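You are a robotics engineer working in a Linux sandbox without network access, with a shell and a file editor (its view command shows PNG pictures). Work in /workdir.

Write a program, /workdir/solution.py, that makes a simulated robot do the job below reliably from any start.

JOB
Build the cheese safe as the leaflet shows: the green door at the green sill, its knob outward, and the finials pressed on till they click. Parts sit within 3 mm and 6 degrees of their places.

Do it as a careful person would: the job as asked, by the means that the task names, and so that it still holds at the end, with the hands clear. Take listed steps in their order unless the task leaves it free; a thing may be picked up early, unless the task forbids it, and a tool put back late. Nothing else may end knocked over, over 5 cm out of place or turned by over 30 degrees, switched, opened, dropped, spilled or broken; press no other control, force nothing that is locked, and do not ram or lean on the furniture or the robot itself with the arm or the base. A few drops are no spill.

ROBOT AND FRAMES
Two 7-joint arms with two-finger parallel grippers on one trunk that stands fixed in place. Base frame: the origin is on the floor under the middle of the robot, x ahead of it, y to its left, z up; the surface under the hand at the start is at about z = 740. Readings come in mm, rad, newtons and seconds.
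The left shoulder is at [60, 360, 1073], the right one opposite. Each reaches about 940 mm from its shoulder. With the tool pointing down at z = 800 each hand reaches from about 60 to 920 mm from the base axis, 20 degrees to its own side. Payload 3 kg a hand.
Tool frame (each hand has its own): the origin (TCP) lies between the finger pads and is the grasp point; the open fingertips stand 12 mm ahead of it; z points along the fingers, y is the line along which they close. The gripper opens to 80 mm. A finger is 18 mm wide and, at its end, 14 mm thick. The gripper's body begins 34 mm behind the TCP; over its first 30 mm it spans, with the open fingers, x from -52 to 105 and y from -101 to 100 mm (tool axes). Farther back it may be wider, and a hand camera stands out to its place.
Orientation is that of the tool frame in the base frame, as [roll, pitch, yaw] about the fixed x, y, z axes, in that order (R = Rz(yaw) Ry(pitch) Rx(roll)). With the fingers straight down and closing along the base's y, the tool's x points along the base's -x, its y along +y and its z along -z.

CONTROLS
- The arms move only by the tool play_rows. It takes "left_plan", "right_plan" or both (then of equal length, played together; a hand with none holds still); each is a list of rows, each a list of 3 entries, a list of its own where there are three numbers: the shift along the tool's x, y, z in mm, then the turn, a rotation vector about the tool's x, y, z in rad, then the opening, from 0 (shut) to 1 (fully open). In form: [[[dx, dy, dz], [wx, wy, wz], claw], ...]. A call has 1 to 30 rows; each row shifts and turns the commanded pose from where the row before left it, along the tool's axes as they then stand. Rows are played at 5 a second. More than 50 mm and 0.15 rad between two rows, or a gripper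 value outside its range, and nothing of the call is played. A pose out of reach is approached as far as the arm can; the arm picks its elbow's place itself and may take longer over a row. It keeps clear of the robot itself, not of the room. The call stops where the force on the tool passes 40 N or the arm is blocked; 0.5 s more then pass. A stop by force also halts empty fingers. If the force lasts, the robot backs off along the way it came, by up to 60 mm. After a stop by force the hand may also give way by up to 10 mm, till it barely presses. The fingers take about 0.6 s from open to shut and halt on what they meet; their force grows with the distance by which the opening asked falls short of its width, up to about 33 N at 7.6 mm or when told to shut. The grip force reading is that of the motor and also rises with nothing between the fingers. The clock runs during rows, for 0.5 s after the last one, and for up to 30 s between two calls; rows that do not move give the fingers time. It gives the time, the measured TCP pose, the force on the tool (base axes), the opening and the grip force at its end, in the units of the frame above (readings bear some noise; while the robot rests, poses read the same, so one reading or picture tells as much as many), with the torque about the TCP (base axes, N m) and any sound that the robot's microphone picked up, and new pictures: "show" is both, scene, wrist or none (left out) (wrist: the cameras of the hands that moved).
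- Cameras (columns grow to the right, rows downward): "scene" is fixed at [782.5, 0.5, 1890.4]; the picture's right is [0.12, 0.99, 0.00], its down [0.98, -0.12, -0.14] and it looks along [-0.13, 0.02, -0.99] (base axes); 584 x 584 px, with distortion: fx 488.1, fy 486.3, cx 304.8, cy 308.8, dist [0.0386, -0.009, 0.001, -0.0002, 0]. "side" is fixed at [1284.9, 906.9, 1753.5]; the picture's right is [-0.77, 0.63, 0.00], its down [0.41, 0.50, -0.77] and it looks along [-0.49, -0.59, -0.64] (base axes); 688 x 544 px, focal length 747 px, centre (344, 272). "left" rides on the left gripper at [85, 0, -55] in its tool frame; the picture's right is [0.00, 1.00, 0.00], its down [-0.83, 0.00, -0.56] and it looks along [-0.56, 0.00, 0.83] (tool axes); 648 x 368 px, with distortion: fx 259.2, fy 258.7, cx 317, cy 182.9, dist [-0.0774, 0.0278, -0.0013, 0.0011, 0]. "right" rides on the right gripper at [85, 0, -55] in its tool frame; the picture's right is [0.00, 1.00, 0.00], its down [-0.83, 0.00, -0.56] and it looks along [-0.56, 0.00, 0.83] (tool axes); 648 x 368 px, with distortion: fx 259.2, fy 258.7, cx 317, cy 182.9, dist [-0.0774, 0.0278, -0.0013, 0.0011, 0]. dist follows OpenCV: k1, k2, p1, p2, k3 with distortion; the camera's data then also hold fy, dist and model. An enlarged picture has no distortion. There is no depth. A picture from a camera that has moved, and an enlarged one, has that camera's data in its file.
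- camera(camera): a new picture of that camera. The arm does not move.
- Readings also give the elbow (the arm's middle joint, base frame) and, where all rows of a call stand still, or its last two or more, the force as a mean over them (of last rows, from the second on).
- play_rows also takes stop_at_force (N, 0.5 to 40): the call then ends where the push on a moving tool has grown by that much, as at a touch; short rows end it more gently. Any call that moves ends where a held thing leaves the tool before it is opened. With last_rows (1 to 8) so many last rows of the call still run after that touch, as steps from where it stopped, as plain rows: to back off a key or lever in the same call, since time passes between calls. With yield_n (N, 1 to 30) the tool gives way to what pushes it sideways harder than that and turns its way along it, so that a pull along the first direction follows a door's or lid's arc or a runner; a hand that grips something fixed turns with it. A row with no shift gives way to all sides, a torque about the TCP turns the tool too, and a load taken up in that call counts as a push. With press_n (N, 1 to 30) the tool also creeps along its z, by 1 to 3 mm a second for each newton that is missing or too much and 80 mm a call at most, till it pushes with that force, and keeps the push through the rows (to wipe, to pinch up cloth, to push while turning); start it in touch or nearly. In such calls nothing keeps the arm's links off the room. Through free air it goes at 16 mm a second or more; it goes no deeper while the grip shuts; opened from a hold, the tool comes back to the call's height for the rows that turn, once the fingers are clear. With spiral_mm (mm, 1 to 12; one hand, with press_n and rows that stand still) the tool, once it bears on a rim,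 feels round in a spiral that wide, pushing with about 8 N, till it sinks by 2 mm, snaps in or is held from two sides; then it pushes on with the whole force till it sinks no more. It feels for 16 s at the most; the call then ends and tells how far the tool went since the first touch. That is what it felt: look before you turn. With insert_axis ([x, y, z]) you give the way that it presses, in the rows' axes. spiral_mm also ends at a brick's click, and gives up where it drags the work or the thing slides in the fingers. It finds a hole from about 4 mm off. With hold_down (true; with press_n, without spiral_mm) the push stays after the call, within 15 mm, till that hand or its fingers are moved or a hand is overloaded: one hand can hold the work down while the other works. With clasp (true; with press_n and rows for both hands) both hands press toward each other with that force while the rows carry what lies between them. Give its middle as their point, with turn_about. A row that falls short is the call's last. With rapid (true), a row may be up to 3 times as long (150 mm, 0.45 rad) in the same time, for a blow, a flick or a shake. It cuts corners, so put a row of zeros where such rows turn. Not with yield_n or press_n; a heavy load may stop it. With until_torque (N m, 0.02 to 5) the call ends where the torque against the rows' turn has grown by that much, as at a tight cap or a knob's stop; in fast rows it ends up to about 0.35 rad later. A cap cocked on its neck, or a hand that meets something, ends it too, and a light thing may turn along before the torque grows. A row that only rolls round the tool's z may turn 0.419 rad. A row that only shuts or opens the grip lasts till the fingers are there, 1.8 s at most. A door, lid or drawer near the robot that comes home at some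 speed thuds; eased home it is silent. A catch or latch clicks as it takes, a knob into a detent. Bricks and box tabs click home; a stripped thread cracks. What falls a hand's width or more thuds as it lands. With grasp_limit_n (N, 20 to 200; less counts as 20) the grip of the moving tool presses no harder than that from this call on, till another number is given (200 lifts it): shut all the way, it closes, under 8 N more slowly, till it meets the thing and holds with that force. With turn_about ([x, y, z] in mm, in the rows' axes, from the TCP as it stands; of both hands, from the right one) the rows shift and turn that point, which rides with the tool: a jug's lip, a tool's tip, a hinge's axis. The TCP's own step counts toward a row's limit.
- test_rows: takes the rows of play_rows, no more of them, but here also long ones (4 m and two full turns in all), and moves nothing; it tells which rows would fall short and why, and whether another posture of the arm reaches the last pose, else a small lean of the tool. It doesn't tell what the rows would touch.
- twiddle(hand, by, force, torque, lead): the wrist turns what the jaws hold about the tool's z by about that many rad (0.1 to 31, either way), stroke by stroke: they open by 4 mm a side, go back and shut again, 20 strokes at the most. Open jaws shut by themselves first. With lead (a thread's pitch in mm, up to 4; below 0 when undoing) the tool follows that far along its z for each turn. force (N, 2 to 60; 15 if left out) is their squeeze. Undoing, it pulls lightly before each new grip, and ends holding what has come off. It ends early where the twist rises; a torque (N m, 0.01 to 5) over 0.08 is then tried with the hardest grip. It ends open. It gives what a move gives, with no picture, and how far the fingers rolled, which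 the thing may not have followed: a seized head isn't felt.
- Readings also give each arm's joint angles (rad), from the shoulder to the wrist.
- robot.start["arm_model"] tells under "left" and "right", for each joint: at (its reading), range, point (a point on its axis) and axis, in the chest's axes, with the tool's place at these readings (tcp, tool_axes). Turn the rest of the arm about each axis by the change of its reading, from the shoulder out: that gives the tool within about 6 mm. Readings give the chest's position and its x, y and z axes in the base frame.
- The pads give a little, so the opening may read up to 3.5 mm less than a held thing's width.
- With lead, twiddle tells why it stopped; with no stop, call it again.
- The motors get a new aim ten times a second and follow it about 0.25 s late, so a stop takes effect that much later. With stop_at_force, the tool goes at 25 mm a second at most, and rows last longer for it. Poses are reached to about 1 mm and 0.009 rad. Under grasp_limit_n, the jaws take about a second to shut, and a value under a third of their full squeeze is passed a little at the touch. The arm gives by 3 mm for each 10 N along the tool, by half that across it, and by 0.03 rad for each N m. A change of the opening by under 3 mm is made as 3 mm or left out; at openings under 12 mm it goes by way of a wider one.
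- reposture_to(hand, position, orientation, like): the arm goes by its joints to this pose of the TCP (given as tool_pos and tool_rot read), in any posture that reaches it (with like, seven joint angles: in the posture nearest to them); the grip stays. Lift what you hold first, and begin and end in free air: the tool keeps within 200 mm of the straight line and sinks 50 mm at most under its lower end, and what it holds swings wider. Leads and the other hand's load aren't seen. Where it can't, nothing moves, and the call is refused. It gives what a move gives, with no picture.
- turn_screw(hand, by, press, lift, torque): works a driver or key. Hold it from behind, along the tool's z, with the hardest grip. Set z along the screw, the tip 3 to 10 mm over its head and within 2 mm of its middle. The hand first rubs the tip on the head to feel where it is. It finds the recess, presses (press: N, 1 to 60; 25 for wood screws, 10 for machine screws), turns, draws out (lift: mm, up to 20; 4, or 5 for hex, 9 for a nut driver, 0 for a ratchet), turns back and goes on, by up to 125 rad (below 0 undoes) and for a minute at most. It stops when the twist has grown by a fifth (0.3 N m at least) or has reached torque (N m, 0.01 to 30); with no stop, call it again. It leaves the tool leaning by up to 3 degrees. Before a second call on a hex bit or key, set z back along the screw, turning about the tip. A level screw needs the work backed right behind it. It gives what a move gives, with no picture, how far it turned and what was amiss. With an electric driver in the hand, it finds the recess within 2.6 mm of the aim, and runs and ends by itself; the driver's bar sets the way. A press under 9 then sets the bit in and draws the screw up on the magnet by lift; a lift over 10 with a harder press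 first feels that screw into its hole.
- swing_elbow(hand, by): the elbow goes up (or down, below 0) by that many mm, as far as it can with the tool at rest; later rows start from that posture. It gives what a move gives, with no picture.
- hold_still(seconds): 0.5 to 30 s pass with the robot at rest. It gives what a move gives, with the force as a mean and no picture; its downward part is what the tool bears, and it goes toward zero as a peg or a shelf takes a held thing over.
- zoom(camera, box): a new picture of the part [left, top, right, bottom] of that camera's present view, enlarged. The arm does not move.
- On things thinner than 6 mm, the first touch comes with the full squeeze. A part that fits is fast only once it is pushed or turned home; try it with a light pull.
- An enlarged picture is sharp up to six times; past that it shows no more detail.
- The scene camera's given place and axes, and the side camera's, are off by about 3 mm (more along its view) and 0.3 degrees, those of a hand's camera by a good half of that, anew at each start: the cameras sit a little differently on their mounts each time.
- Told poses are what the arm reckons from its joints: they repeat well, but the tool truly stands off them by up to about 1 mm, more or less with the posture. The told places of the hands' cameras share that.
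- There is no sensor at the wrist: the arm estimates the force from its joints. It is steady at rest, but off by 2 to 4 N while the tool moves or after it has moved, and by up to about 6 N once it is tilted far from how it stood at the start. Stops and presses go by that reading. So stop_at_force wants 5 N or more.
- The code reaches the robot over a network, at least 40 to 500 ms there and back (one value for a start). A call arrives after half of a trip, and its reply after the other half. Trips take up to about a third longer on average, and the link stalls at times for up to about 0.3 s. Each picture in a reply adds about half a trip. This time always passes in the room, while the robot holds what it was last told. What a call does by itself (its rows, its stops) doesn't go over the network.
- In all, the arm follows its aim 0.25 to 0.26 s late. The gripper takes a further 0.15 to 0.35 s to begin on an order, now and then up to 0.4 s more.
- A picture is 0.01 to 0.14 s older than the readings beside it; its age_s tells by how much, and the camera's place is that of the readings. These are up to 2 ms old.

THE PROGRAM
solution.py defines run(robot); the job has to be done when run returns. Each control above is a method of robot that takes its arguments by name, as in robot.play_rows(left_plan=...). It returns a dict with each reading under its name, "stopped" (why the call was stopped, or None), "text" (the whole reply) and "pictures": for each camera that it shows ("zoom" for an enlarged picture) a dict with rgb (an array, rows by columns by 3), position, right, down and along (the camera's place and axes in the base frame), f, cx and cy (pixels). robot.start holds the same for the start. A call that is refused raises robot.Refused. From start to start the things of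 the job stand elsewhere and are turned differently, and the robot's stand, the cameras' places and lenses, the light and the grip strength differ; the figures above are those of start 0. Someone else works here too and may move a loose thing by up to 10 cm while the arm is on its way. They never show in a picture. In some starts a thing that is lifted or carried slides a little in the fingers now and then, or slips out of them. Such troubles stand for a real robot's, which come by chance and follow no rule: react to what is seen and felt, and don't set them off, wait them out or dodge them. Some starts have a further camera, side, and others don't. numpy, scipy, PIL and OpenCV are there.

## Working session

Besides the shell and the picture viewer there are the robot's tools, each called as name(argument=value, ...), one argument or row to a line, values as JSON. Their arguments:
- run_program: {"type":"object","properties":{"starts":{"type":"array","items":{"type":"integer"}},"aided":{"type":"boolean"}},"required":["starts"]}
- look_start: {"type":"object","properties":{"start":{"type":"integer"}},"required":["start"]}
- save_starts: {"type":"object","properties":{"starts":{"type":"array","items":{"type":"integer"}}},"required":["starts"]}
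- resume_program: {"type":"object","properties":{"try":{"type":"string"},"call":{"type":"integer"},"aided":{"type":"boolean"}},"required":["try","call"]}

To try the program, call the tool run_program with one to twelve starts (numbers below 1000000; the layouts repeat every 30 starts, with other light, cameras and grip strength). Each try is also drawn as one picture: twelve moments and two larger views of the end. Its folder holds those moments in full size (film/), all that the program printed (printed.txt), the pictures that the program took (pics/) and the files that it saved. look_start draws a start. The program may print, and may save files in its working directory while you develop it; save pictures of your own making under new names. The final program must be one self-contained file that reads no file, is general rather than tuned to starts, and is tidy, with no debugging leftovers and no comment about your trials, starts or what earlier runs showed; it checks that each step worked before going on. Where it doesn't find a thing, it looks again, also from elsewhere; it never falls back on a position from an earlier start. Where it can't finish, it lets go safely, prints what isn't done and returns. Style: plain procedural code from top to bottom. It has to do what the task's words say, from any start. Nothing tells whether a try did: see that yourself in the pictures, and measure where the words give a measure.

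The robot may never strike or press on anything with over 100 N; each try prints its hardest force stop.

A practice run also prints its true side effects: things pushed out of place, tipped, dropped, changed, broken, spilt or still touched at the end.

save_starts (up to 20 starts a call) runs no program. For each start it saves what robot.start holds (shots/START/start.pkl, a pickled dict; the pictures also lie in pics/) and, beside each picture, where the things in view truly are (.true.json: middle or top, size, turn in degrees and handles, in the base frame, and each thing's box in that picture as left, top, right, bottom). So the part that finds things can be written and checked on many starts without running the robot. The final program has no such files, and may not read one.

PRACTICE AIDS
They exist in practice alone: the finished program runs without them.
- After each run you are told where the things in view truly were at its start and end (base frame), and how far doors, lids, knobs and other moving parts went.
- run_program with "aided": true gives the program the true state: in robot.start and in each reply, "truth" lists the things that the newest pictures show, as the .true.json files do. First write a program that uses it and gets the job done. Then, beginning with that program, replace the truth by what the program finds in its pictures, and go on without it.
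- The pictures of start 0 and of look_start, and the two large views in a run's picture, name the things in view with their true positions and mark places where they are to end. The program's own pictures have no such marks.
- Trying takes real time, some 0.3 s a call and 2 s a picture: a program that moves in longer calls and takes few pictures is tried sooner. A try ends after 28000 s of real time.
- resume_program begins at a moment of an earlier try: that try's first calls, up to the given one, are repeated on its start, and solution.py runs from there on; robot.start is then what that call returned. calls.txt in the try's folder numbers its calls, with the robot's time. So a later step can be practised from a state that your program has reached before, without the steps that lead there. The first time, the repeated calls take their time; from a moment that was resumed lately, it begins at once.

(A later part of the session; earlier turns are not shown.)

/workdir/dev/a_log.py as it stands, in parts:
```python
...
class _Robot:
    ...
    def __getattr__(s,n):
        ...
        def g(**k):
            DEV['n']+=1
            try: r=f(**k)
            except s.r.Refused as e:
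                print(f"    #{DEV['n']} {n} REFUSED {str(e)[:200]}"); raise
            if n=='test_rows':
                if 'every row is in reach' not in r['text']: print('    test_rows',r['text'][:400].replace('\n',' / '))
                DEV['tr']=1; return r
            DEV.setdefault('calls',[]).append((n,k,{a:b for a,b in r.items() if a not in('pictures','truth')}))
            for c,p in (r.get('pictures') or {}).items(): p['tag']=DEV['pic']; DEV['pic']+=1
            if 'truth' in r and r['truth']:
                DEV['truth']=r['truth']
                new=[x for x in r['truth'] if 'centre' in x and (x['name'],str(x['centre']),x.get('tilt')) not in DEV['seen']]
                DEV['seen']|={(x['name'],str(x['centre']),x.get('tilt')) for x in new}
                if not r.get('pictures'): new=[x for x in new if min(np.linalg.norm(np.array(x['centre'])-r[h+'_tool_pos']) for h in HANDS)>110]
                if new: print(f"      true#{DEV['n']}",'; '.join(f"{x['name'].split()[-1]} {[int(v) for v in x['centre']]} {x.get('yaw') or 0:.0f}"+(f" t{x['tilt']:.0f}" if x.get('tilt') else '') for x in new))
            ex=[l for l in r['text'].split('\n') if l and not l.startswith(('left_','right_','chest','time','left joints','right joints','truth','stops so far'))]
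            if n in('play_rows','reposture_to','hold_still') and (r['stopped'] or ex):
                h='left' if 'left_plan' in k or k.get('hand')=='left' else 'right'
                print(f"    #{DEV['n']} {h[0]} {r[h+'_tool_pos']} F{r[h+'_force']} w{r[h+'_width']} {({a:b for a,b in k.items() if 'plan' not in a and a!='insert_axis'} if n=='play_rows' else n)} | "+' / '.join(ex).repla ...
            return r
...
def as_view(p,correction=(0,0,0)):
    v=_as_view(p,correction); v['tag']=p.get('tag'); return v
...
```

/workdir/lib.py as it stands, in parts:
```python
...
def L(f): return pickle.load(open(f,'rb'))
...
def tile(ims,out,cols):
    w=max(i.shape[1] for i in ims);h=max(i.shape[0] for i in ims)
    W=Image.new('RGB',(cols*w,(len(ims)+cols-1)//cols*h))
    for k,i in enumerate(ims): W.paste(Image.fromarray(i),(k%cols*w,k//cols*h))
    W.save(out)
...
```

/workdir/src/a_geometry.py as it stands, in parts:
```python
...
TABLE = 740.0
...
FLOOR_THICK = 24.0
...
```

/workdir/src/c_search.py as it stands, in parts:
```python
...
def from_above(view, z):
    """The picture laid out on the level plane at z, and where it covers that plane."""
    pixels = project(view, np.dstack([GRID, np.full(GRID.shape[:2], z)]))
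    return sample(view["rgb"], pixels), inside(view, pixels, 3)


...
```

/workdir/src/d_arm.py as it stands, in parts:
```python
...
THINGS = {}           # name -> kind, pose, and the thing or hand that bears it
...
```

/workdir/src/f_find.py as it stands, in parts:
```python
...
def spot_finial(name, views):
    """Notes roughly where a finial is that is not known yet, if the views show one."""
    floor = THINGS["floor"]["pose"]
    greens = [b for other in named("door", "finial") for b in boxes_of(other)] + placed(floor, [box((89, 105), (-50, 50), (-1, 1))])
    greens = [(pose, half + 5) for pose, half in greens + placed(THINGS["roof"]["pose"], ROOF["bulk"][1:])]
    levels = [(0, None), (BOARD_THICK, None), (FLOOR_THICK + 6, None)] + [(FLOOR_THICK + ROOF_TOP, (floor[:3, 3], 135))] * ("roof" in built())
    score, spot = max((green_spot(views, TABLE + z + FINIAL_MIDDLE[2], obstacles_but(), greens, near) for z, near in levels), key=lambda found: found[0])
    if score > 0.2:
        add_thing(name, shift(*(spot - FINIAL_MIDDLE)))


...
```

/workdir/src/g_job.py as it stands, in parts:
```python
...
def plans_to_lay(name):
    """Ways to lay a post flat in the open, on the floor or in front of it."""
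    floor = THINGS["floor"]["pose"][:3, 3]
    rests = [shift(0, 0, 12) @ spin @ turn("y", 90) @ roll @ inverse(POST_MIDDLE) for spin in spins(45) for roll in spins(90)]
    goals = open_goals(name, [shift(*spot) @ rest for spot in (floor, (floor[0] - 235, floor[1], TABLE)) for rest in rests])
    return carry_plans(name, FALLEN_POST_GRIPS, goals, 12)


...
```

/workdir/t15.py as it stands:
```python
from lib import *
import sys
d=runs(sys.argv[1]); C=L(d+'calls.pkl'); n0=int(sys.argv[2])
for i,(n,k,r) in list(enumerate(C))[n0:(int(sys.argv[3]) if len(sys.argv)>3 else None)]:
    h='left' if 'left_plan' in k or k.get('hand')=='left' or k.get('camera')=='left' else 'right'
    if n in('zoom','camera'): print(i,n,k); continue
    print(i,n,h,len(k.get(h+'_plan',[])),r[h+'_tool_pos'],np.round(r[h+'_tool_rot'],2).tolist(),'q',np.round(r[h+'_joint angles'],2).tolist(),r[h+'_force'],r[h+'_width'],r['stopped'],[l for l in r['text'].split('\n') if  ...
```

View /workdir/pics/a.png

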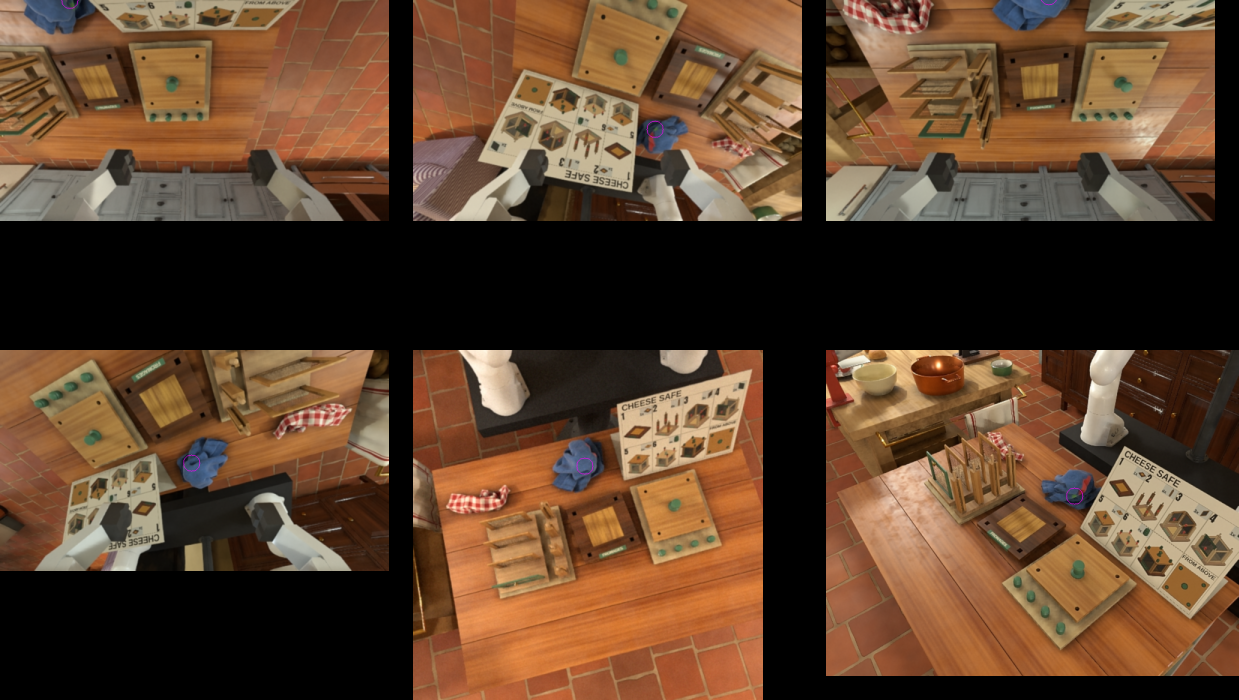

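```bash
cd /workdir; cat > /tmp/t.py <<'E'
import sys; sys.path.insert(0,'/workdir')
from lib import *
ims=[]
for s in range(30):
    st=L(f'shots/{s}/start.pkl'); v=as_view(st['pictures']['scene'])
    rgb,seen=from_above(v,TABLE+10)
    im=np.clip(rgb*seen[...,None],0,255).astype(np.uint8)[20:]
    im=cv2.resize(im,None,fx=.55,fy=.55,interpolation=cv2.INTER_AREA); cv2.putText(im,str(s),(3,14),0,.5,(0,255,255),1); ims.append(im)
tile(ims,'pics/a.png',5)
E
python /tmp/t.py
```

```text
(no output)
```

View /workdir/pics/a.png

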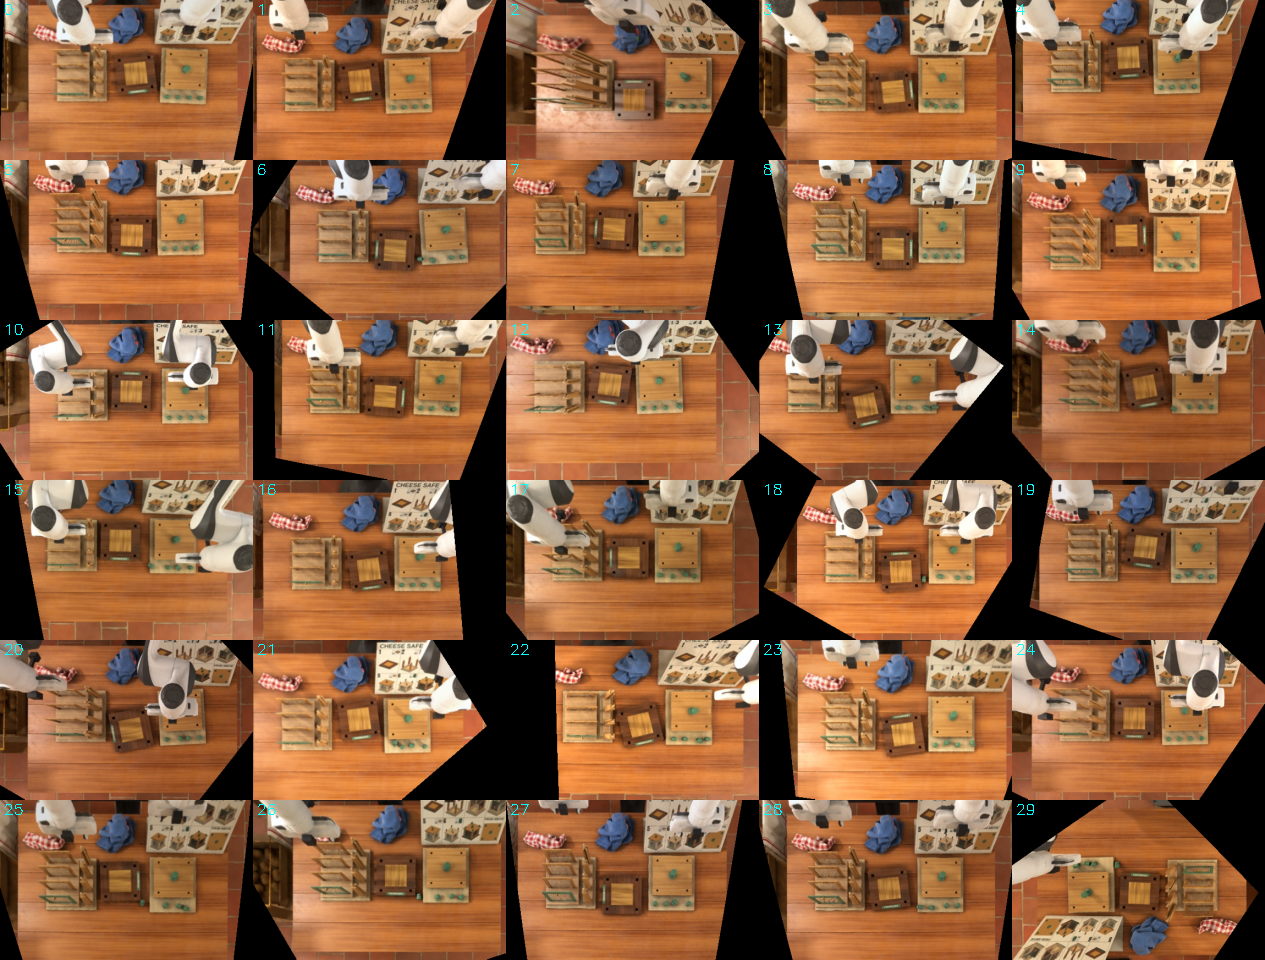

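```bash
cd /workdir; python - <<'E'
p='src/g_job.py'; s=open(p).read()
def R(a,b):
    global s
    assert a in s,a
    s=s.replace(a,b)
R('''on the floor or in front of it."""''','''on the floor or beside it on the finials' side."""''')
R('''for spot in (floor, (floor[0] - 235, floor[1], TABLE)) for rest''','''for spot in (floor, floor + THINGS["board"]["pose"][:3, :3] @ (220, 0, -FLOOR_THICK)) for rest''')
open(p,'w').write(s)
p='src/f_find.py'; s=open(p).read()
R("    if score > 0.2:","    if score > 0.36:")
open(p,'w').write(s)
E
./build.sh a c
```

```text
1963 solution.py
```

run_program(
  starts=[0,6,3,18],
  aided=true,
)

```text
start 0: the program ran to its end; ended at 560 s after 252 calls; force stops 0; side effects: none; picture: runs/025_start0/film.png
truly, at the start (base frame, mm): cheese safe floor middle [612.0, 49.0, 752.0], turned 96.0 degrees; grooved post middle [725.0, -145.0, 844.0], turned 90.0 degrees; grooved post middle [655.0, -145.0, 844.0], turned 180.0 degrees; grooved post middle [585.0, -145.0, 844.0], turned 90.0 degrees; grooved post middle [515.0, -145.0, 844.0], turned 0.0 degrees; gauze door middle [731.0, -285.0, 821.0], turned 90.0 degrees; gauze panel middle [655.0, -285.0, 821.0], turned 90.0 degrees; gauze panel middle [585.0, -285.0, 821.0], turned 90.0 degrees; gauze panel middle [515.0, -285.0, 821.0], turned 90.0 degrees; cheese safe roof middle [593.0, 314.0, 789.0], turned 87.0 degrees; wooden finial middle [737.0, 217.0, 768.0], turned 87.0 degrees; wooden finial middle [740.0, 277.0, 768.0], turned 87.0 degrees; wooden finial middle [743.0, 337.0, 768.0], turned 87.0 degrees; wooden finial middle [745.0, 397.0, 768.0], turned 87.0 degrees; panel board middle [620.0, -245.0, 754.0], turned 90.0 degrees; leaflet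 middle [350.0, 365.0, 873.0], turned 90.0 degrees
truly, at the end (base frame, mm): cheese safe floor middle [612.0, 49.0, 752.0], turned 96.0 degrees; grooved post middle [699.0, -22.0, 842.0], turned 95.0 degrees; grooved post middle [679.0, -250.0, 780.0], turned 176.0 degrees; grooved post middle [683.0, 137.0, 842.0], turned -174.0 degrees; grooved post middle [540.0, -39.0, 842.0], turned 6.0 degrees; gauze door middle [731.0, -285.0, 821.0], turned 90.0 degrees; gauze panel middle [648.0, -285.0, 821.0], turned 90.0 degrees; gauze panel middle [585.0, -285.0, 821.0], turned 90.0 degrees; gauze panel middle [515.0, -285.0, 821.0], turned 90.0 degrees; cheese safe roof middle [593.0, 314.0, 789.0], turned 87.0 degrees; wooden finial middle [737.0, 217.0, 768.0], turned 87.0 degrees; wooden finial middle [740.0, 277.0, 768.0], turned 87.0 degrees; wooden finial middle [743.0, 337.0, 768.0], turned 87.0 degrees; wooden finial middle [745.0, 397.0, 768.0], turned 87.0 degrees; copper jam pan middle [420.0, -860.0, 905.0], turned 90.0 degrees; leaflet middle [350.0, 365.0, 873.0], turned 90.0 degrees
Taking stock again: the post 3 slipped out of the fingers #61
SLID post #125 s0.53 d[0.3, 1.9, 26.0] r[-0.0, 0.4, 0.3] #125
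Taking stock again: there is no way to take the next part #158
Taking stock again: there is no way to take the next part #185
Taking stock again: there is no way to take the next part #207
Taking stock again: there is no way to take the next part #229
Taking stock again: there is no way to take the next part #251
Not in place: post 3, panel 1, panel 2, panel 3, door, roof, finial 1, finial 2, finial 3, finial 4 #252
calls 252 sim 559.6 real 550 #252

start 6: the program ran to its end; ended at 1114 s after 527 calls; force stops 4, the hardest at 40 N; side effects: none; picture: runs/025_start6/film.png
truly, at the start (base frame, mm): cheese safe floor middle [698.0, 83.0, 752.0], turned -3.0 degrees; grooved post middle [725.0, -95.0, 844.0], turned 90.0 degrees; grooved post middle [655.0, -95.0, 844.0], turned 180.0 degrees; grooved post middle [585.0, -95.0, 844.0], turned 90.0 degrees; grooved post middle [515.0, -95.0, 844.0], turned 0.0 degrees; gauze door middle [731.0, -235.0, 821.0], turned 90.0 degrees; gauze panel middle [655.0, -235.0, 821.0], turned 90.0 degrees; gauze panel middle [585.0, -235.0, 821.0], turned 90.0 degrees; gauze panel middle [515.0, -235.0, 821.0], turned 90.0 degrees; cheese safe roof middle [589.0, 347.0, 789.0], turned 93.0 degrees; wooden finial middle [743.0, 219.0, 756.0], turned -84.0 degrees; wooden finial middle [752.0, 286.0, 764.0], turned -48.0 degrees; wooden finial middle [735.0, 386.0, 768.0], turned 93.0 degrees; wooden finial middle [731.0, 446.0, 768.0], turned 93.0 degrees; leaflet middle [343.0, 420.0, 873.0], turned 90.0 degrees; panel board middle [620.0, -195.0, 754.0], turned 90.0 degrees
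truly, at the end (base frame, mm): cheese safe floor middle [624.0, 75.0, 752.0], turned -1.0 degrees; grooved post middle [703.0, -7.0, 842.0], turned 89.0 degrees; grooved post middle [546.0, 156.0, 842.0], turned -91.0 degrees; grooved post middle [706.0, 153.0, 842.0], turned 178.0 degrees; grooved post middle [543.0, -4.0, 842.0], turned -3.0 degrees; gauze door middle [623.0, -12.0, 833.0], turned -1.0 degrees; gauze panel middle [626.0, 154.0, 833.0], turned -1.0 degrees; gauze panel middle [545.0, 77.0, 833.0], turned 89.0 degrees; gauze panel middle [705.0, 72.0, 833.0], turned 89.0 degrees; cheese safe roof middle [624.0, 74.0, 932.0], turned 89.0 degrees; wooden finial middle [743.0, 219.0, 756.0], turned -82.0 degrees; wooden finial middle [546.0, 156.0, 933.0], turned 102.0 degrees; wooden finial middle [703.0, -7.0, 934.0], turned 92.0 degrees; wooden finial middle [706.0, 153.0, 933.0], turned 92.0 degrees; copper jam pan middle [420.0, -810.0, 905.0], turned 90.0 degrees; leaflet middle [343.0, 420.0, 873.0], turned 90.0 degrees
Taking stock again: the post 3 slipped out of the fingers #95
SLID panel #286 s0.53 d[-0.9, 0.3, -0.6] r[0.0, -11.8, -0.1] #286
Taking stock again: there is no way to take the next part #450
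Taking stock again: there is no way to take the next part #472
Taking stock again: there is no way to take the next part #490
Taking stock again: there is no way to take the next part #508
Taking stock again: there is no way to take the next part #526
Not in place: finial 2, finial 4 #527
calls 527 sim 1114.4 real 1221 #527

start 3: the program ran to its end; ended at 252 s after 105 calls; force stops 0; side effects: none; picture: runs/025_start3/film.png
truly, at the start (base frame, mm): cheese safe floor middle [709.0, 44.0, 752.0], turned -174.0 degrees; grooved post middle [775.0, -145.0, 844.0], turned 90.0 degrees; grooved post middle [705.0, -145.0, 844.0], turned 180.0 degrees; grooved post middle [635.0, -145.0, 844.0], turned 90.0 degrees; grooved post middle [565.0, -145.0, 844.0], turned 0.0 degrees; gauze door middle [781.0, -285.0, 821.0], turned 90.0 degrees; gauze panel middle [705.0, -285.0, 821.0], turned 90.0 degrees; gauze panel middle [635.0, -285.0, 821.0], turned 90.0 degrees; gauze panel middle [565.0, -285.0, 821.0], turned 90.0 degrees; cheese safe roof middle [640.0, 305.0, 789.0], turned 90.0 degrees; wooden finial middle [779.0, 223.0, 764.0], turned -50.0 degrees; wooden finial middle [788.0, 275.0, 768.0], turned 90.0 degrees; wooden finial middle [788.0, 335.0, 768.0], turned 90.0 degrees; wooden finial middle [784.0, 377.0, 764.0], turned -160.0 degrees; leaflet middle [406.0, 346.0, 873.0], turned 90.0 degrees; roof board middle [670.0, 305.0, 751.0], turned 90.0 degrees
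truly, at the end (base frame, mm): cheese safe floor middle [751.0, 37.0, 752.0], turned -178.0 degrees; grooved post middle [775.0, -145.0, 844.0], turned 90.0 degrees; grooved post middle [705.0, -145.0, 844.0], turned 180.0 degrees; grooved post middle [635.0, -145.0, 844.0], turned 90.0 degrees; grooved post middle [565.0, -145.0, 844.0], turned 0.0 degrees; gauze door middle [781.0, -285.0, 821.0], turned 90.0 degrees; gauze panel middle [705.0, -285.0, 821.0], turned 90.0 degrees; gauze panel middle [635.0, -285.0, 821.0], turned 90.0 degrees; gauze panel middle [565.0, -285.0, 821.0], turned 90.0 degrees; cheese safe roof middle [640.0, 305.0, 789.0], turned 90.0 degrees; wooden finial middle [779.0, 223.0, 764.0], turned -50.0 degrees; wooden finial middle [788.0, 275.0, 768.0], turned 90.0 degrees; wooden finial middle [788.0, 335.0, 768.0], turned 90.0 degrees; wooden finial middle [784.0, 377.0, 764.0], turned -160.0 degrees; copper jam pan middle [470.0, -860.0, 905.0], turned 90.0 degrees; leaflet middle [406.0, 346.0, 873.0], turned 90.0 degrees
Taking stock again: the left hand did not get where it should: it fell short #31
Taking stock again: the left hand did not get where it should: it fell short #49
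Taking stock again: the left hand did not get where it should: it fell short #67
Taking stock again: the left hand did not get where it should: it fell short #85
Taking stock again: the left hand did not get where it should: it fell short #103
Not in place: post 1, post 2, post 3, post 4, panel 1, panel 2, panel 3, door, roof, finial 1, finial 2, finial 3, finial 4 #105
calls 105 sim 252.1 real 234 #105

start 18: the program ran to its end; ended at 1226 s after 548 calls; force stops 1, the hardest at 40 N; side effects: none; picture: runs/025_start18/film.png
truly, at the start (base frame, mm): cheese safe floor middle [702.0, 80.0, 752.0], turned -87.0 degrees; grooved post middle [725.0, -95.0, 844.0], turned 90.0 degrees; grooved post middle [655.0, -95.0, 844.0], turned 180.0 degrees; grooved post middle [585.0, -95.0, 844.0], turned 90.0 degrees; grooved post middle [515.0, -95.0, 844.0], turned 0.0 degrees; gauze door middle [731.0, -235.0, 821.0], turned 90.0 degrees; gauze panel middle [655.0, -235.0, 821.0], turned 90.0 degrees; gauze panel middle [585.0, -235.0, 821.0], turned 90.0 degrees; gauze panel middle [515.0, -235.0, 821.0], turned 90.0 degrees; cheese safe roof middle [588.0, 358.0, 789.0], turned 90.0 degrees; wooden finial middle [742.0, 205.0, 752.0], turned -97.0 degrees; wooden finial middle [729.0, 291.0, 764.0], turned 172.0 degrees; wooden finial middle [736.0, 388.0, 768.0], turned 90.0 degrees; wooden finial middle [736.0, 448.0, 768.0], turned 90.0 degrees; panel board middle [620.0, -195.0, 754.0], turned 90.0 degrees; roof board middle [618.0, 358.0, 751.0], turned 90.0 degrees
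truly, at the end (base frame, mm): cheese safe floor middle [609.0, 78.0, 752.0], turned -89.0 degrees; grooved post middle [691.0, -1.0, 842.0], turned 91.0 degrees; grooved post middle [527.0, 156.0, 842.0], turned -87.0 degrees; grooved post middle [688.0, 160.0, 842.0], turned -179.0 degrees; grooved post middle [530.0, -4.0, 842.0], turned 1.0 degrees; gauze door middle [524.0, 76.0, 833.0], turned -89.0 degrees; gauze panel middle [608.0, 158.0, 833.0], turned 1.0 degrees; gauze panel middle [611.0, -2.0, 833.0], turned 1.0 degrees; gauze panel middle [689.0, 79.0, 833.0], turned 91.0 degrees; cheese safe roof middle [609.0, 78.0, 932.0], turned 91.0 degrees; wooden finial middle [691.0, -1.0, 933.0], turned -16.0 degrees; wooden finial middle [527.0, 156.0, 933.0], turned 102.0 degrees; wooden finial middle [530.0, -4.0, 933.0], turned 94.0 degrees; wooden finial middle [688.0, 160.0, 933.0], turned 90.0 degrees; copper jam pan middle [420.0, -810.0, 905.0], turned 90.0 degrees; leaflet middle [350.0, 415.0, 873.0], turned 90.0 degrees
Taking stock again: the panel 3 does not sit in its place #192
Taking stock again: the fingers did not close on the finial 4 #355
The cheese safe is built. #548
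calls 548 sim 1225.3 real 1255 #548
```

```bash
cd /workdir; cut -c1-260 runs/025_start3/log.txt | sed -n 1,45p; python t15.py 025_start3 14 31 | cut -c1-330
```

```text
    fit0 comb [0] s0.76 d[0.9, 0.2, 0.9] r[0.0, -0.0, -0.0] -> [590.5, 298.0, 1058.1] y179.9 l179.9
    fit1 comb [1] s0.70 d[-0.5, -0.2, 0.7] r[0.0, 0.0, -0.0] -> [644.4, -159.3, 1097.9] y179.9 l180.0
      true#5 pan [470, -860, 905] 90
      true#12 board [670, -245, 754] 90
    find floor (0.46, 1.0)
    find roof (0.42, 0.82)
    find rack (0.41, 0.59)
    find board (0.46, '')
    find leaflet (0.32, 0.61)
    green 0.69 [780.0, 225.0, 755.0]
    green 0.70 [777.0, 222.0, 767.0]
    green 0.35 [786.0, 333.0, 785.0]
    green 0.65 [789.0, 381.0, 755.0]
    green 0.69 [789.0, 276.0, 767.0]
    green 0.36 [786.0, 270.0, 785.0]
    green 0.65 [789.0, 381.0, 755.0]
    green 0.67 [789.0, 378.0, 767.0]
    green 0.36 [786.0, 333.0, 785.0]
    green 0.65 [789.0, 336.0, 755.0]
    green 0.71 [789.0, 336.0, 767.0]
    green 0.37 [789.0, 336.0, 785.0]
FOUND floor [709.3, 43.8, 764.0] y95.8 l0.0; roof [640.5, 304.3, 762.0] y-0.1 l0.0; rack [670.3, -245.7, 740.0] y-0.1 l0.0; board [671.6, 304.1, 740.0] y-0.4 l0.0; leaflet [408.0, 345.8, 740.0] y-0.2 l0.0; finial 1 [777.0, 222.0, 752.0] y0.0 l0.0; finial 2 [78
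      true#17 t-shirt [398, 4, 772] 0
    fit2 floor* [8] s0.61 d[-0.2, 1.1, -0.3] r[-0.0, -0.0, -0.1] -> [708.3, 43.6, 763.7] y95.8 l0.0
    #21 r [707.7, 43.5, 776.1] F[0.5, 0.6, 0.5] w80.2 {'stop_at_force': 6} | stopped in row 7 (right hand): TOUCH
      true#23 floor [752, 37, 752] -178
      true#24 floor [751, 37, 752] -178
    fit3 floor* [9] s0.58 d[5.8, -111.7, -0.1] r[0.0, -0.0, 1.1] -> [750.9, 36.1, 763.9] y91.5 l0.0
    #30 l [674.9, 31.3, 1034.0] F[-0.7, -0.7, -0.2] w80.2 {} | left hand out of reach, approached as far as the arm can: row 2 (row 2: joint 7 at its end (1 is at the shoulder); short by 24.0 mm and 0.0 rad)
    #31 l [676.2, 32.0, 1032.9] F[0.5, 0.1, 0.5] w80.2 {} | left hand out of reach, approached as far as the arm can: row 1 (row 1: joint 7 at its end (1 is at the shoulder); short by 33.0 mm and 0.0 rad)
Taking stock again: the left hand did not get where it should: it fell short
      true#38 napkin [452, -384, 765] 0
    fit4 floor* [10, 11, 12, 13, 14, 15] s0.49 d[-0.1, -0.8, -0.8] r[0.0, -0.0, 0.2] -> [751.6, 36.0, 763.2] y91.6 l0.0
    fit5 comb* [10, 11, 12, 13, 14, 15] s0.42 d[0.2, -0.1, -0.6] r[-0.0, -0.0, 0.0] -> [670.4, -245.8, 739.4] y-0.1 l0.0
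    fit6 comb* [10, 11, 12, 13, 14, 15] s0.45 d[0.3, 0.3, -1.7] r[0.0, 0.0, 0.1] -> [671.9, 304.4, 738.3] y-0.3 l0.0
TRUTH at stock floor [751, 37, 752] -178; post [775, -145, 844] 90; post [705, -145, 844] 180; post [635, -145, 844] 90; post [565, -145, 844] 0; door [781, -285, 821] 90; panel [705, -285, 821] 90; panel [635, -285, 821] 90; panel [565, -285, 821] 90; roof [6
FOUND floor [751.6, 36.0, 764.0] y91.6 l0.0; roof [640.8, 304.5, 762.0] y0.0 l0.0; rack [670.4, -245.8, 740.0] y-0.1 l0.0; board [671.9, 304.4, 740.0] y-0.3 l0.0; leaflet [408.0, 345.8, 740.0] y-0.2 l0.0; finial 1 [777.0, 222.0, 752.0] y0.0 l0.0; finial 2 [789
    #48 l [676.0, 32.1, 1032.7] F[0.8, -0.2, -0.5] w80.2 {} | left hand out of reach, approached as far as the arm can: row 2 (row 2: joint 7 at its end (1 is at the shoulder); short by 23.0 mm and 0.0 rad)
    #49 l [676.7, 32.9, 1031.8] F[-0.5, 0.1, 0.2] w80.2 {} | left hand out of reach, approached as far as the arm can: row 1 (row 1: joint 7 at its end (1 is at the shoulder); short by 32.0 mm and 0.0 rad)
Taking stock again: the left hand did not get where it should: it fell short
    fit7 floor* [18, 19, 20, 21, 22, 23] s0.49 d[0.2, -0.1, -1.0] r[0.0, -0.0, -0.2] -> [751.7, 36.2, 763.0] y91.4 l0.0
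    fit8 comb* [18, 19, 20, 21, 22, 23] s0.41 d[-0.0, -0.6, -0.9] r[-0.0, -0.0, -0.2] -> [670.4, -246.3, 739.1] y-0.3 l0.0
    fit9 comb* [18, 19, 20, 21, 22, 23] s0.45 d[0.1, 0.3, -2.0] r[0.0, -0.0, 0.0] -> [672.0, 304.7, 738.0] y-0.2 l0.0
TRUTH at stock floor [751, 37, 752] -178; post [775, -145, 844] 90; post [705, -145, 844] 180; post [635, -145, 844] 90; post [565, -145, 844] 0; door [781, -285, 821] 90; panel [705, -285, 821] 90; panel [635, -285, 821] 90; panel [565, -285, 821] 90; roof [6
FOUND floor [751.7, 36.2, 764.0] y91.4 l0.0; roof [641.0, 304.8, 762.0] y0.1 l0.0; rack [670.4, -246.3, 740.0] y-0.3 l0.0; board [672.0, 304.7, 740.0] y-0.2 l0.0; leaflet [408.0, 345.8, 740.0] y-0.2 l0.0; finial 1 [777.0, 222.0, 752.0] y0.0 l0.0; finial 2 [789
14 camera {'camera': 'scene'}
15 camera {'camera': 'side'}
16 reposture_to right 0 [635.5, 30.0, 1070.0] [-3.14, -0.0, -1.57] q [0.4, 0.48, 0.26, 1.42, -0.13, 1.26, -0.91] [1.0, 0.7, 0.0] 80.2 None []
17 play_rows right 4 [708.6, 43.2, 965.7] [3.14, -0.0, -1.47] q [0.41, 0.84, 0.24, 1.1, -0.18, 1.23, -1.04] [0.8, 0.3, 0.0] 80.2 None []
18 zoom {'camera': 'right', 'box': [0, 0, 648, 264]}
19 play_rows right 7 [707.6, 43.8, 790.9] [3.14, -0.0, -1.47] q [0.43, 1.07, 0.21, 1.13, -0.22, 0.96, -1.02] [0.4, -0.3, -0.3] 80.2 None []
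20 play_rows right 8 [707.7, 43.5, 776.1] [-3.14, 0.0, -1.47] q [0.43, 1.1, 0.2, 1.12, -0.22, 0.94, -1.02] [0.5, 0.6, 0.5] 80.2 stopped in row 7 (right hand): the force on the tool changed by as much as was asked; the commanded pose now lies on the row's line, as far along as the tool got ["stopped in row 7 (right hand): the for
21 play_rows right 5 [708.6, 44.5, 775.0] [-3.12, 0.0, -1.48] q [0.43, 1.09, 0.2, 1.14, -0.23, 0.9, -1.0] [-5.7, -3.9, 15.4] 79.4 None []
22 play_rows right 16 [639.6, 30.5, 775.0] [-3.11, 0.0, -1.57] q [0.44, 0.87, 0.18, 1.57, -0.24, 0.7, -0.83] [7.5, -0.5, 14.2] 80.2 None []
23 play_rows right 4 [635.7, 28.8, 789.9] [-3.14, -0.0, -1.57] q [0.42, 0.84, 0.2, 1.58, -0.22, 0.75, -0.85] [0.2, -0.5, 0.1] 80.2 None []
24 play_rows right 5 [635.3, 28.6, 959.9] [-3.14, -0.0, -1.57] q [0.38, 0.57, 0.26, 1.57, -0.16, 1.03, -0.88] [-0.7, -0.4, -0.5] 80.2 None []
25 zoom {'camera': 'right', 'box': [0, 0, 648, 293]}
26 play_rows right 4 [607.1, 9.5, 1070.2] [-3.14, -0.0, -1.57] q [0.35, 0.36, 0.29, 1.6, -0.11, 1.2, -0.91] [0.7, -0.6, 1.2] 80.2 None []
27 reposture_to right 0 [369.5, -619.9, 1160.3] [-3.14, 0.53, -1.92] q [-0.94, -0.33, 0.02, 2.2, 0.44, 1.58, -2.21] [0.4, -0.8, 1.2] 80.2 None []
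28 reposture_to left 0 [635.2, 29.8, 1070.1] [3.14, 0.0, -1.57] q [-0.45, 1.08, 1.59, 1.51, -1.08, 1.61, -3.64] [0.1, 1.3, -0.9] 80.2 None []
29 play_rows left 5 [674.9, 31.3, 1034.0] [-3.14, -0.0, -1.57] q [-0.33, 1.5, 1.88, 1.38, -1.56, 1.88, -3.65] [-0.7, -0.7, -0.2] 80.2 None ['left hand out of reach, approached as far as the arm can: row 2 (row 2: joint 7 at its end (1 is at the shoulder); short by 24.0 mm and 0.0 rad)']
30 play_rows left 4 [676.2, 32.0, 1032.9] [-3.14, -0.0, -1.57] q [-0.32, 1.52, 1.9, 1.38, -1.58, 1.9, -3.65] [0.5, 0.1, 0.5] 80.2 None ['left hand out of reach, approached as far as the arm can: row 1 (row 1: joint 7 at its end (1 is at the shoulder); short by 33.0 mm and 0.0 rad)']
```

```bash
cd /workdir; grep -n -A32 'slipped' runs/025_start0/log.txt | cut -c1-330 | head -50; grep -A25 'no way' runs/025_start0/log.txt | cut -c1-300 | head -30
```

```text
43:Taking stock again: the post 3 slipped out of the fingers
44-    fit9 comb* [19, 20, 21, 22, 23, 24] s0.30 d[-0.1, -1.7, -0.4] r[0.0, -0.0, 0.1] -> [611.8, 48.8, 763.7] y6.0 l0.0
45-    fit10 comb* [19, 20, 21, 22, 23, 24] s0.34 d[-1.2, -0.4, 0.0] r[0.0, -0.0, 0.5] -> [616.7, -246.1, 740.0] y-0.1 l0.0
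46-    fit11 comb* [19, 20, 21, 22, 23, 24] s0.41 d[-0.3, 0.2, 2.4] r[0.0, -0.0, 0.1] -> [622.9, 309.9, 742.4] y-2.5 l0.0
47-    fit12 post* [25, 26, 27, 28, 29, 30, 31, 32, 33] s0.17 d[3.3, 7.0, 2.9] r[0.5, -0.7, -6.0] -> [650.7, -151.6, 925.8] y173.8 l0.9
48-    fit13 post* [25, 26, 27, 28, 29, 30, 31, 32, 33] s0.18 d[-0.1, 0.2, -0.1] r[-0.2, -0.1, -0.3] -> [650.7, -151.6, 929.7] y173.6 l1.0
49-    fit_post from [655.0, -144.0, 993.0] s0.18 mid [652.1, -151.7, 1007.7] z[0.02, -0.0, 1.0] x[-0.99, 0.11, 0.02]
50-    fit14 post* [25, 26, 27, 28, 29, 30, 31, 32, 33] s0.35 d[2.8, -0.4, -3.6] r[-1.0, 0.3, -0.6] -> [684.3, -172.7, 784.4] y-59.6 l90.9
51-    fit15 post* [25, 26, 27, 28, 29, 30, 31, 32, 33] s0.39 d[-0.1, 0.0, 0.2] r[0.1, -0.0, 179.9] -> [684.3, -172.9, 784.2] y128.1 l90.8
52-    fit_post from [677.0, -246.0, 780.0] s0.39 mid [677.3, -250.6, 783.1] z[-0.09, -1.0, -0.01] x[-0.01, 0.02, -1.0]
53-    fit16 post* [25, 26, 27, 28, 29, 30, 31, 32, 33] s0.15 d[0.3, 5.3, -3.6] r[-0.6, -1.3, 1.8] -> [438.8, 21.3, 756.6] y-134.1 l93.2
54-    fit17 post* [25, 26, 27, 28, 29, 30, 31, 32, 33] s0.15 d[-0.1, -0.7, -0.6] r[-0.5, 0.2, -0.6] -> [398.2, -131.7, 747.5] y-140.3 l86.6
55-    fit_post from [426.0, -51.0, 752.0] s0.15 mid [418.2, -56.4, 752.1] z[0.26, 0.96, 0.06] x[-0.06, -0.05, 1.0]
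56-    fit18 post* [25, 26, 27, 28, 29, 30, 31, 32, 33] s0.14 d[-2.5, -2.6, 12.3] r[177.3, -12.5, 1.2] -> [424.4, 54.5, 747.6] y164.0 l87.2
57-    fit19 post* [25, 26, 27, 28, 29, 30, 31, 32, 33] s0.12 d[-0.3, 0.3, -0.2] r[-0.2, -0.2, -0.6] -> [429.9, -63.5, 753.3] y163.9 l92.9
58-    fit_post from [431.0, -27.0, 754.0] s0.12 mid [426.6, 14.4, 749.3] z[-0.04, 1.0, -0.05] x[-0.15, 0.04, 0.99]
59-    fit20 post* [34, 35, 36] s0.30 d[-5.0, 2.6, -0.0] r[-0.4, 0.7, 11.4] -> [686.3, -173.1, 790.0] y3.2 l91.5
60-    fit21 post* [34, 35, 36] s0.31 d[-1.3, 0.5, 0.2] r[-0.1, -1.1, -1.3] -> [686.6, -173.4, 790.0] y-2.3 l90.4
61-    fit_post from [678.0, -243.0, 783.0] s0.31 mid [680.2, -251.1, 789.5] z[-0.08, -1.0, -0.01] x[0.16, -0.01, -0.99]
62-TRUTH at stock floor [612, 49, 752] 96; post [725, -145, 844] 90; post [679, -250, 780] 176 t90; post [683, 137, 842] -174; post [515, -145, 844] 0; door [731, -285, 821] 90; panel [648, -285, 821] 90 t7; panel [585, -285, 821] 90; panel [515, -285, 821] 90; roof [593, 314, 789] 87; finial [737, 217, 768] 87; finial [740, 277
63-FOUND floor [611.8, 48.8, 764.0] y6.0 l0.0; roof [592.7, 312.3, 762.0] y87.7 l0.0; rack [616.7, -246.1, 740.0] y-0.1 l0.0; board [622.9, 309.9, 740.0] y-2.5 l0.0; leaflet [341.3, 365.2, 740.0] y-0.2 l0.0; finial 1 [744.0, 396.0, 752.0] y0.0 l0.0; finial 2 [741.0, 336.0, 752.0] y0.0 l0.0; finial 3 [737.0, 217.6, 751.5] y0.0 l0
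64-    finial_in [39, 40] [737.0, 218.0, 767.0] ([737.0, 217.8, 766.5], [0.0, 0.0, 1.0])
65-    finial_in [41, 42] [740.0, 278.0, 767.0] ([739.6, 277.5, 766.4], [0.0, 0.0, 1.0])
66-#116 t277 plan post 4: right c0.3 to 1 tilt 0/0 yaw 90/96 q[0.2, 0.3, 0.1, 1.6, -0.1, 1.2, -1.2] w24
67-    fit22 post [43] s0.47 d[-0.4, 1.4, -0.5] r[-0.0, 0.0, -0.9] -> [723.0, -144.2, 765.2] y89.4 l0.0
68-    fit23 postH [44] s0.53 d[0.3, 1.9, 26.0] r[-0.0, 0.4, 0.3] -> [698.0, -23.9, 950.3] y95.7 l0.3
69-SLID post #125 s0.53 d[0.3, 1.9, 26.0] r[-0.0, 0.4, 0.3]
70-    fit24 comb [44] s0.42 d[-2.5, 0.9, 1.7] r[0.0, -0.0, -0.2] -> [609.1, 49.5, 765.7] y5.8 l0.0
71-    fit25 postH [45] s0.50 d[-0.0, -0.3, -0.1] r[-0.0, 0.2, 0.1] -> [697.1, -21.9, 825.7] y95.5 l0.1
72-    fit26 comb [45] s0.39 d[0.6, 0.5, -1.1] r[-0.0, 0.0, 0.2] -> [609.7, 50.0, 764.6] y5.9 l0.0
73-    #129 r [698.9, -20.4, 936.2] F[0.8, 0.6, -0.5] w10.1 {'stop_at_force': 8} | stopped in row 4 (right hand): TOUCH
74-    fit27 postH [46] s0.53 d[-0.0, 0.1, -0.0] r[-0.3, -0.1, 0.2] -> [696.3, -20.5, 831.4] y95.6 l0.3
75-    fit28 comb [46] s0.42 d[0.2, -0.2, 0.1] r[0.0, 0.0, -0.3] -> [609.9, 49.8, 764.6] y5.7 l0.0
Taking stock again: there is no way to take the next part
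    fit36 comb* [52, 53, 54, 55, 56, 57] s0.28 d[1.1, -1.6, -0.5] r[0.0, 0.0, -0.2] -> [610.6, 48.0, 763.2] y5.7 l0.0
    fit37 comb* [52, 53, 54, 55, 56, 57] s0.34 d[3.8, 1.3, 0.5] r[-0.0, 0.0, 0.1] -> [620.5, -244.8, 740.5] y0.0 l0.0
    fit38 comb* [52, 53, 54, 55, 56, 57] s0.40 d[-0.1, 0.2, 2.0] r[0.0, -0.0, -0.0] -> [622.8, 310.1, 742.0] y-2.5 l0.0
TRUTH at stock floor [612, 49, 752] 96; post [699, -22, 842] 95; post [679, -250, 780] 176 t90; post [683, 137, 842] -174; post [540, -39, 842] 6; door [731, -285, 821] 90; panel [648, -285, 821] 90 t7; panel [585, -285, 821] 90; panel [515, -285, 821] 90; roof [593, 314, 789] 87; finial [737, 217, 
FOUND floor [610.6, 48.0, 764.0] y5.7 l0.0; roof [592.6, 312.5, 762.0] y87.7 l0.0; rack [620.5, -244.8, 740.0] y0.0 l0.0; board [622.8, 310.1, 740.0] y-2.5 l0.0; leaflet [341.3, 365.2, 740.0] y-0.2 l0.0; finial 1 [744.0, 396.0, 752.0] y0.0 l0.0; finial 2 [741.0, 336.0, 752.0] y0.0 l0.0; finial 3 [73
    finial_in [60, 61] [737.0, 218.0, 767.0] ([737.0, 217.5, 765.8], [0.0, 0.0, 1.0])
    finial_in [62, 63] [740.0, 278.0, 767.0] ([739.7, 277.7, 766.2], [0.0, 0.0, 1.0])
Taking stock again: there is no way to take the next part
    fit39 comb* [64, 65, 66, 67, 68, 69] s0.30 d[0.1, 0.1, 0.5] r[0.0, -0.0, 0.1] -> [610.7, 48.2, 764.5] y5.8 l0.0
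    fit40 comb* [64, 65, 66, 67, 68, 69] s0.33 d[-3.4, -0.6, 0.5] r[-0.0, -0.0, 0.1] -> [617.1, -245.4, 740.5] y0.1 l0.0
    fit41 comb* [64, 65, 66, 67, 68, 69] s0.40 d[0.4, -0.5, 2.2] r[0.0, -0.0, -0.0] -> [623.1, 309.6, 742.2] y-2.5 l0.0
TRUTH at stock floor [612, 49, 752] 96; post [699, -22, 842] 95; post [679, -250, 780] 176 t90; post [683, 137, 842] -174; post [540, -39, 842] 6; door [731, -285, 821] 90; panel [648, -285, 821] 90 t7; panel [585, -285, 821] 90; panel [515, -285, 821] 90; roof [593, 314, 789] 87; finial [737, 217, 
FOUND floor [610.7, 48.2, 764.0] y5.8 l0.0; roof [592.9, 312.0, 762.0] y87.7 l0.0; rack [617.1, -245.4, 740.0] y0.1 l0.0; board [623.1, 309.6, 740.0] y-2.5 l0.0; leaflet [341.3, 365.2, 740.0] y-0.2 l0.0; finial 1 [744.0, 396.0, 752.0] y0.0 l0.0; finial 2 [741.0, 336.0, 752.0] y0.0 l0.0; finial 3 [73
    finial_in [72, 73] [737.0, 218.0, 767.0] ([737.5, 216.6, 766.1], [-0.0, -0.0, 1.0])
    finial_in [74, 75] [740.0, 278.0, 767.0] ([739.7, 276.8, 766.2], [-0.0, -0.0, 1.0])
Taking stock again: there is no way to take the next part
    fit42 comb* [76, 77, 78, 79, 80, 81] s0.27 d[-0.1, -0.3, -0.5] r[0.0, 0.0, 0.0] -> [610.6, 47.9, 763.5] y5.8 l0.0
    fit43 comb* [76, 77, 78, 79, 80, 81] s0.36 d[-0.1, -0.5, 0.1] r[0.0, -0.0, -0.2] -> [617.1, -245.9, 740.1] y-0.1 l0.0
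    fit44 comb* [76, 77, 78, 79, 80, 81] s0.42 d[-0.2, 0.3, 2.4] r[0.0, -0.0, 0.0] -> [622.9, 309.9, 742.4] y-2.5 l0.0
TRUTH at stock floor [612, 49, 752] 96; post [699, -22, 842] 95; post [679, -250, 780] 176 t90; post [683, 137, 842] -174; post [540, -39, 842] 6; door [731, -285, 821] 90; panel [648, -285, 821] 90 t7; panel [585, -285, 821] 90; panel [515, -285, 821] 90; roof [593, 314, 789] 87; finial [737, 217, 
FOUND floor [610.6, 47.9, 764.0] y5.8 l0.0; roof [592.7, 312.3, 762.0] y87.7 l0.0; rack [617.1, -245.9, 740.0] y-0.1 l0.0; board [622.9, 309.9, 740.0] y-2.5 l0.0; leaflet [341.3, 365.2, 740.0] y-0.2 l0.0; finial 1 [744.0, 396.0, 752.0] y0.0 l0.0; finial 2 [741.0, 336.0, 752.0] y0.0 l0.0; finial 3 [7
    finial_in [84, 85] [738.0, 217.0, 767.0] ([737.4, 217.0, 766.3], [-0.01, 0.01, 1.0])
    finial_in [86, 87] [740.0, 277.0, 767.0] ([740.4, 276.6, 765.8], [-0.0, 0.0, 1.0])
Taking stock again: there is no way to take the next part
    fit45 comb* [88, 89, 90, 91, 92, 93] s0.28 d[0.2, 0.0, -0.2] r[0.0, 0.0, -0.2] -> [610.8, 48.0, 763.8] y5.6 l0.0
    fit46 comb* [88, 89, 90, 91, 92, 93] s0.33 d[3.5, 1.0, 0.4] r[-0.0, 0.0, 0.2] -> [620.5, -244.9, 740.4] y0.1 l0.0
    fit47 comb* [88, 89, 90, 91, 92, 93] s0.40 d[-0.1, 0.2, 2.1] r[0.0, -0.0, -0.0] -> [622.8, 310.1, 742.1] y-2.5 l0.0
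TRUTH at stock floor [612, 49, 752] 96; post [699, -22, 842] 95; post [679, -250, 780] 176 t90; post [683, 137, 842] -174; post [540, -39, 842] 6; door [731, -285, 821] 90; panel [648, -285, 821] 90 t7; panel [585, -285, 821] 90; panel [515, -285, 821] 90; roof [593, 314, 789] 87; finial [737, 217, 
FOUND floor [610.8, 48.0, 764.0] y5.6 l0.0; roof [592.6, 312.5, 762.0] y87.7 l0.0; rack [620.5, -244.9, 740.0] y0.1 l0.0; board [622.8, 310.1, 740.0] y-2.5 l0.0; leaflet [341.3, 365.2, 740.0] y-0.2 l0.0; finial 1 [744.0, 396.0, 752.0] y0.0 l0.0; finial 2 [741.0, 336.0, 752.0] y0.0 l0.0; finial 3 [73
```

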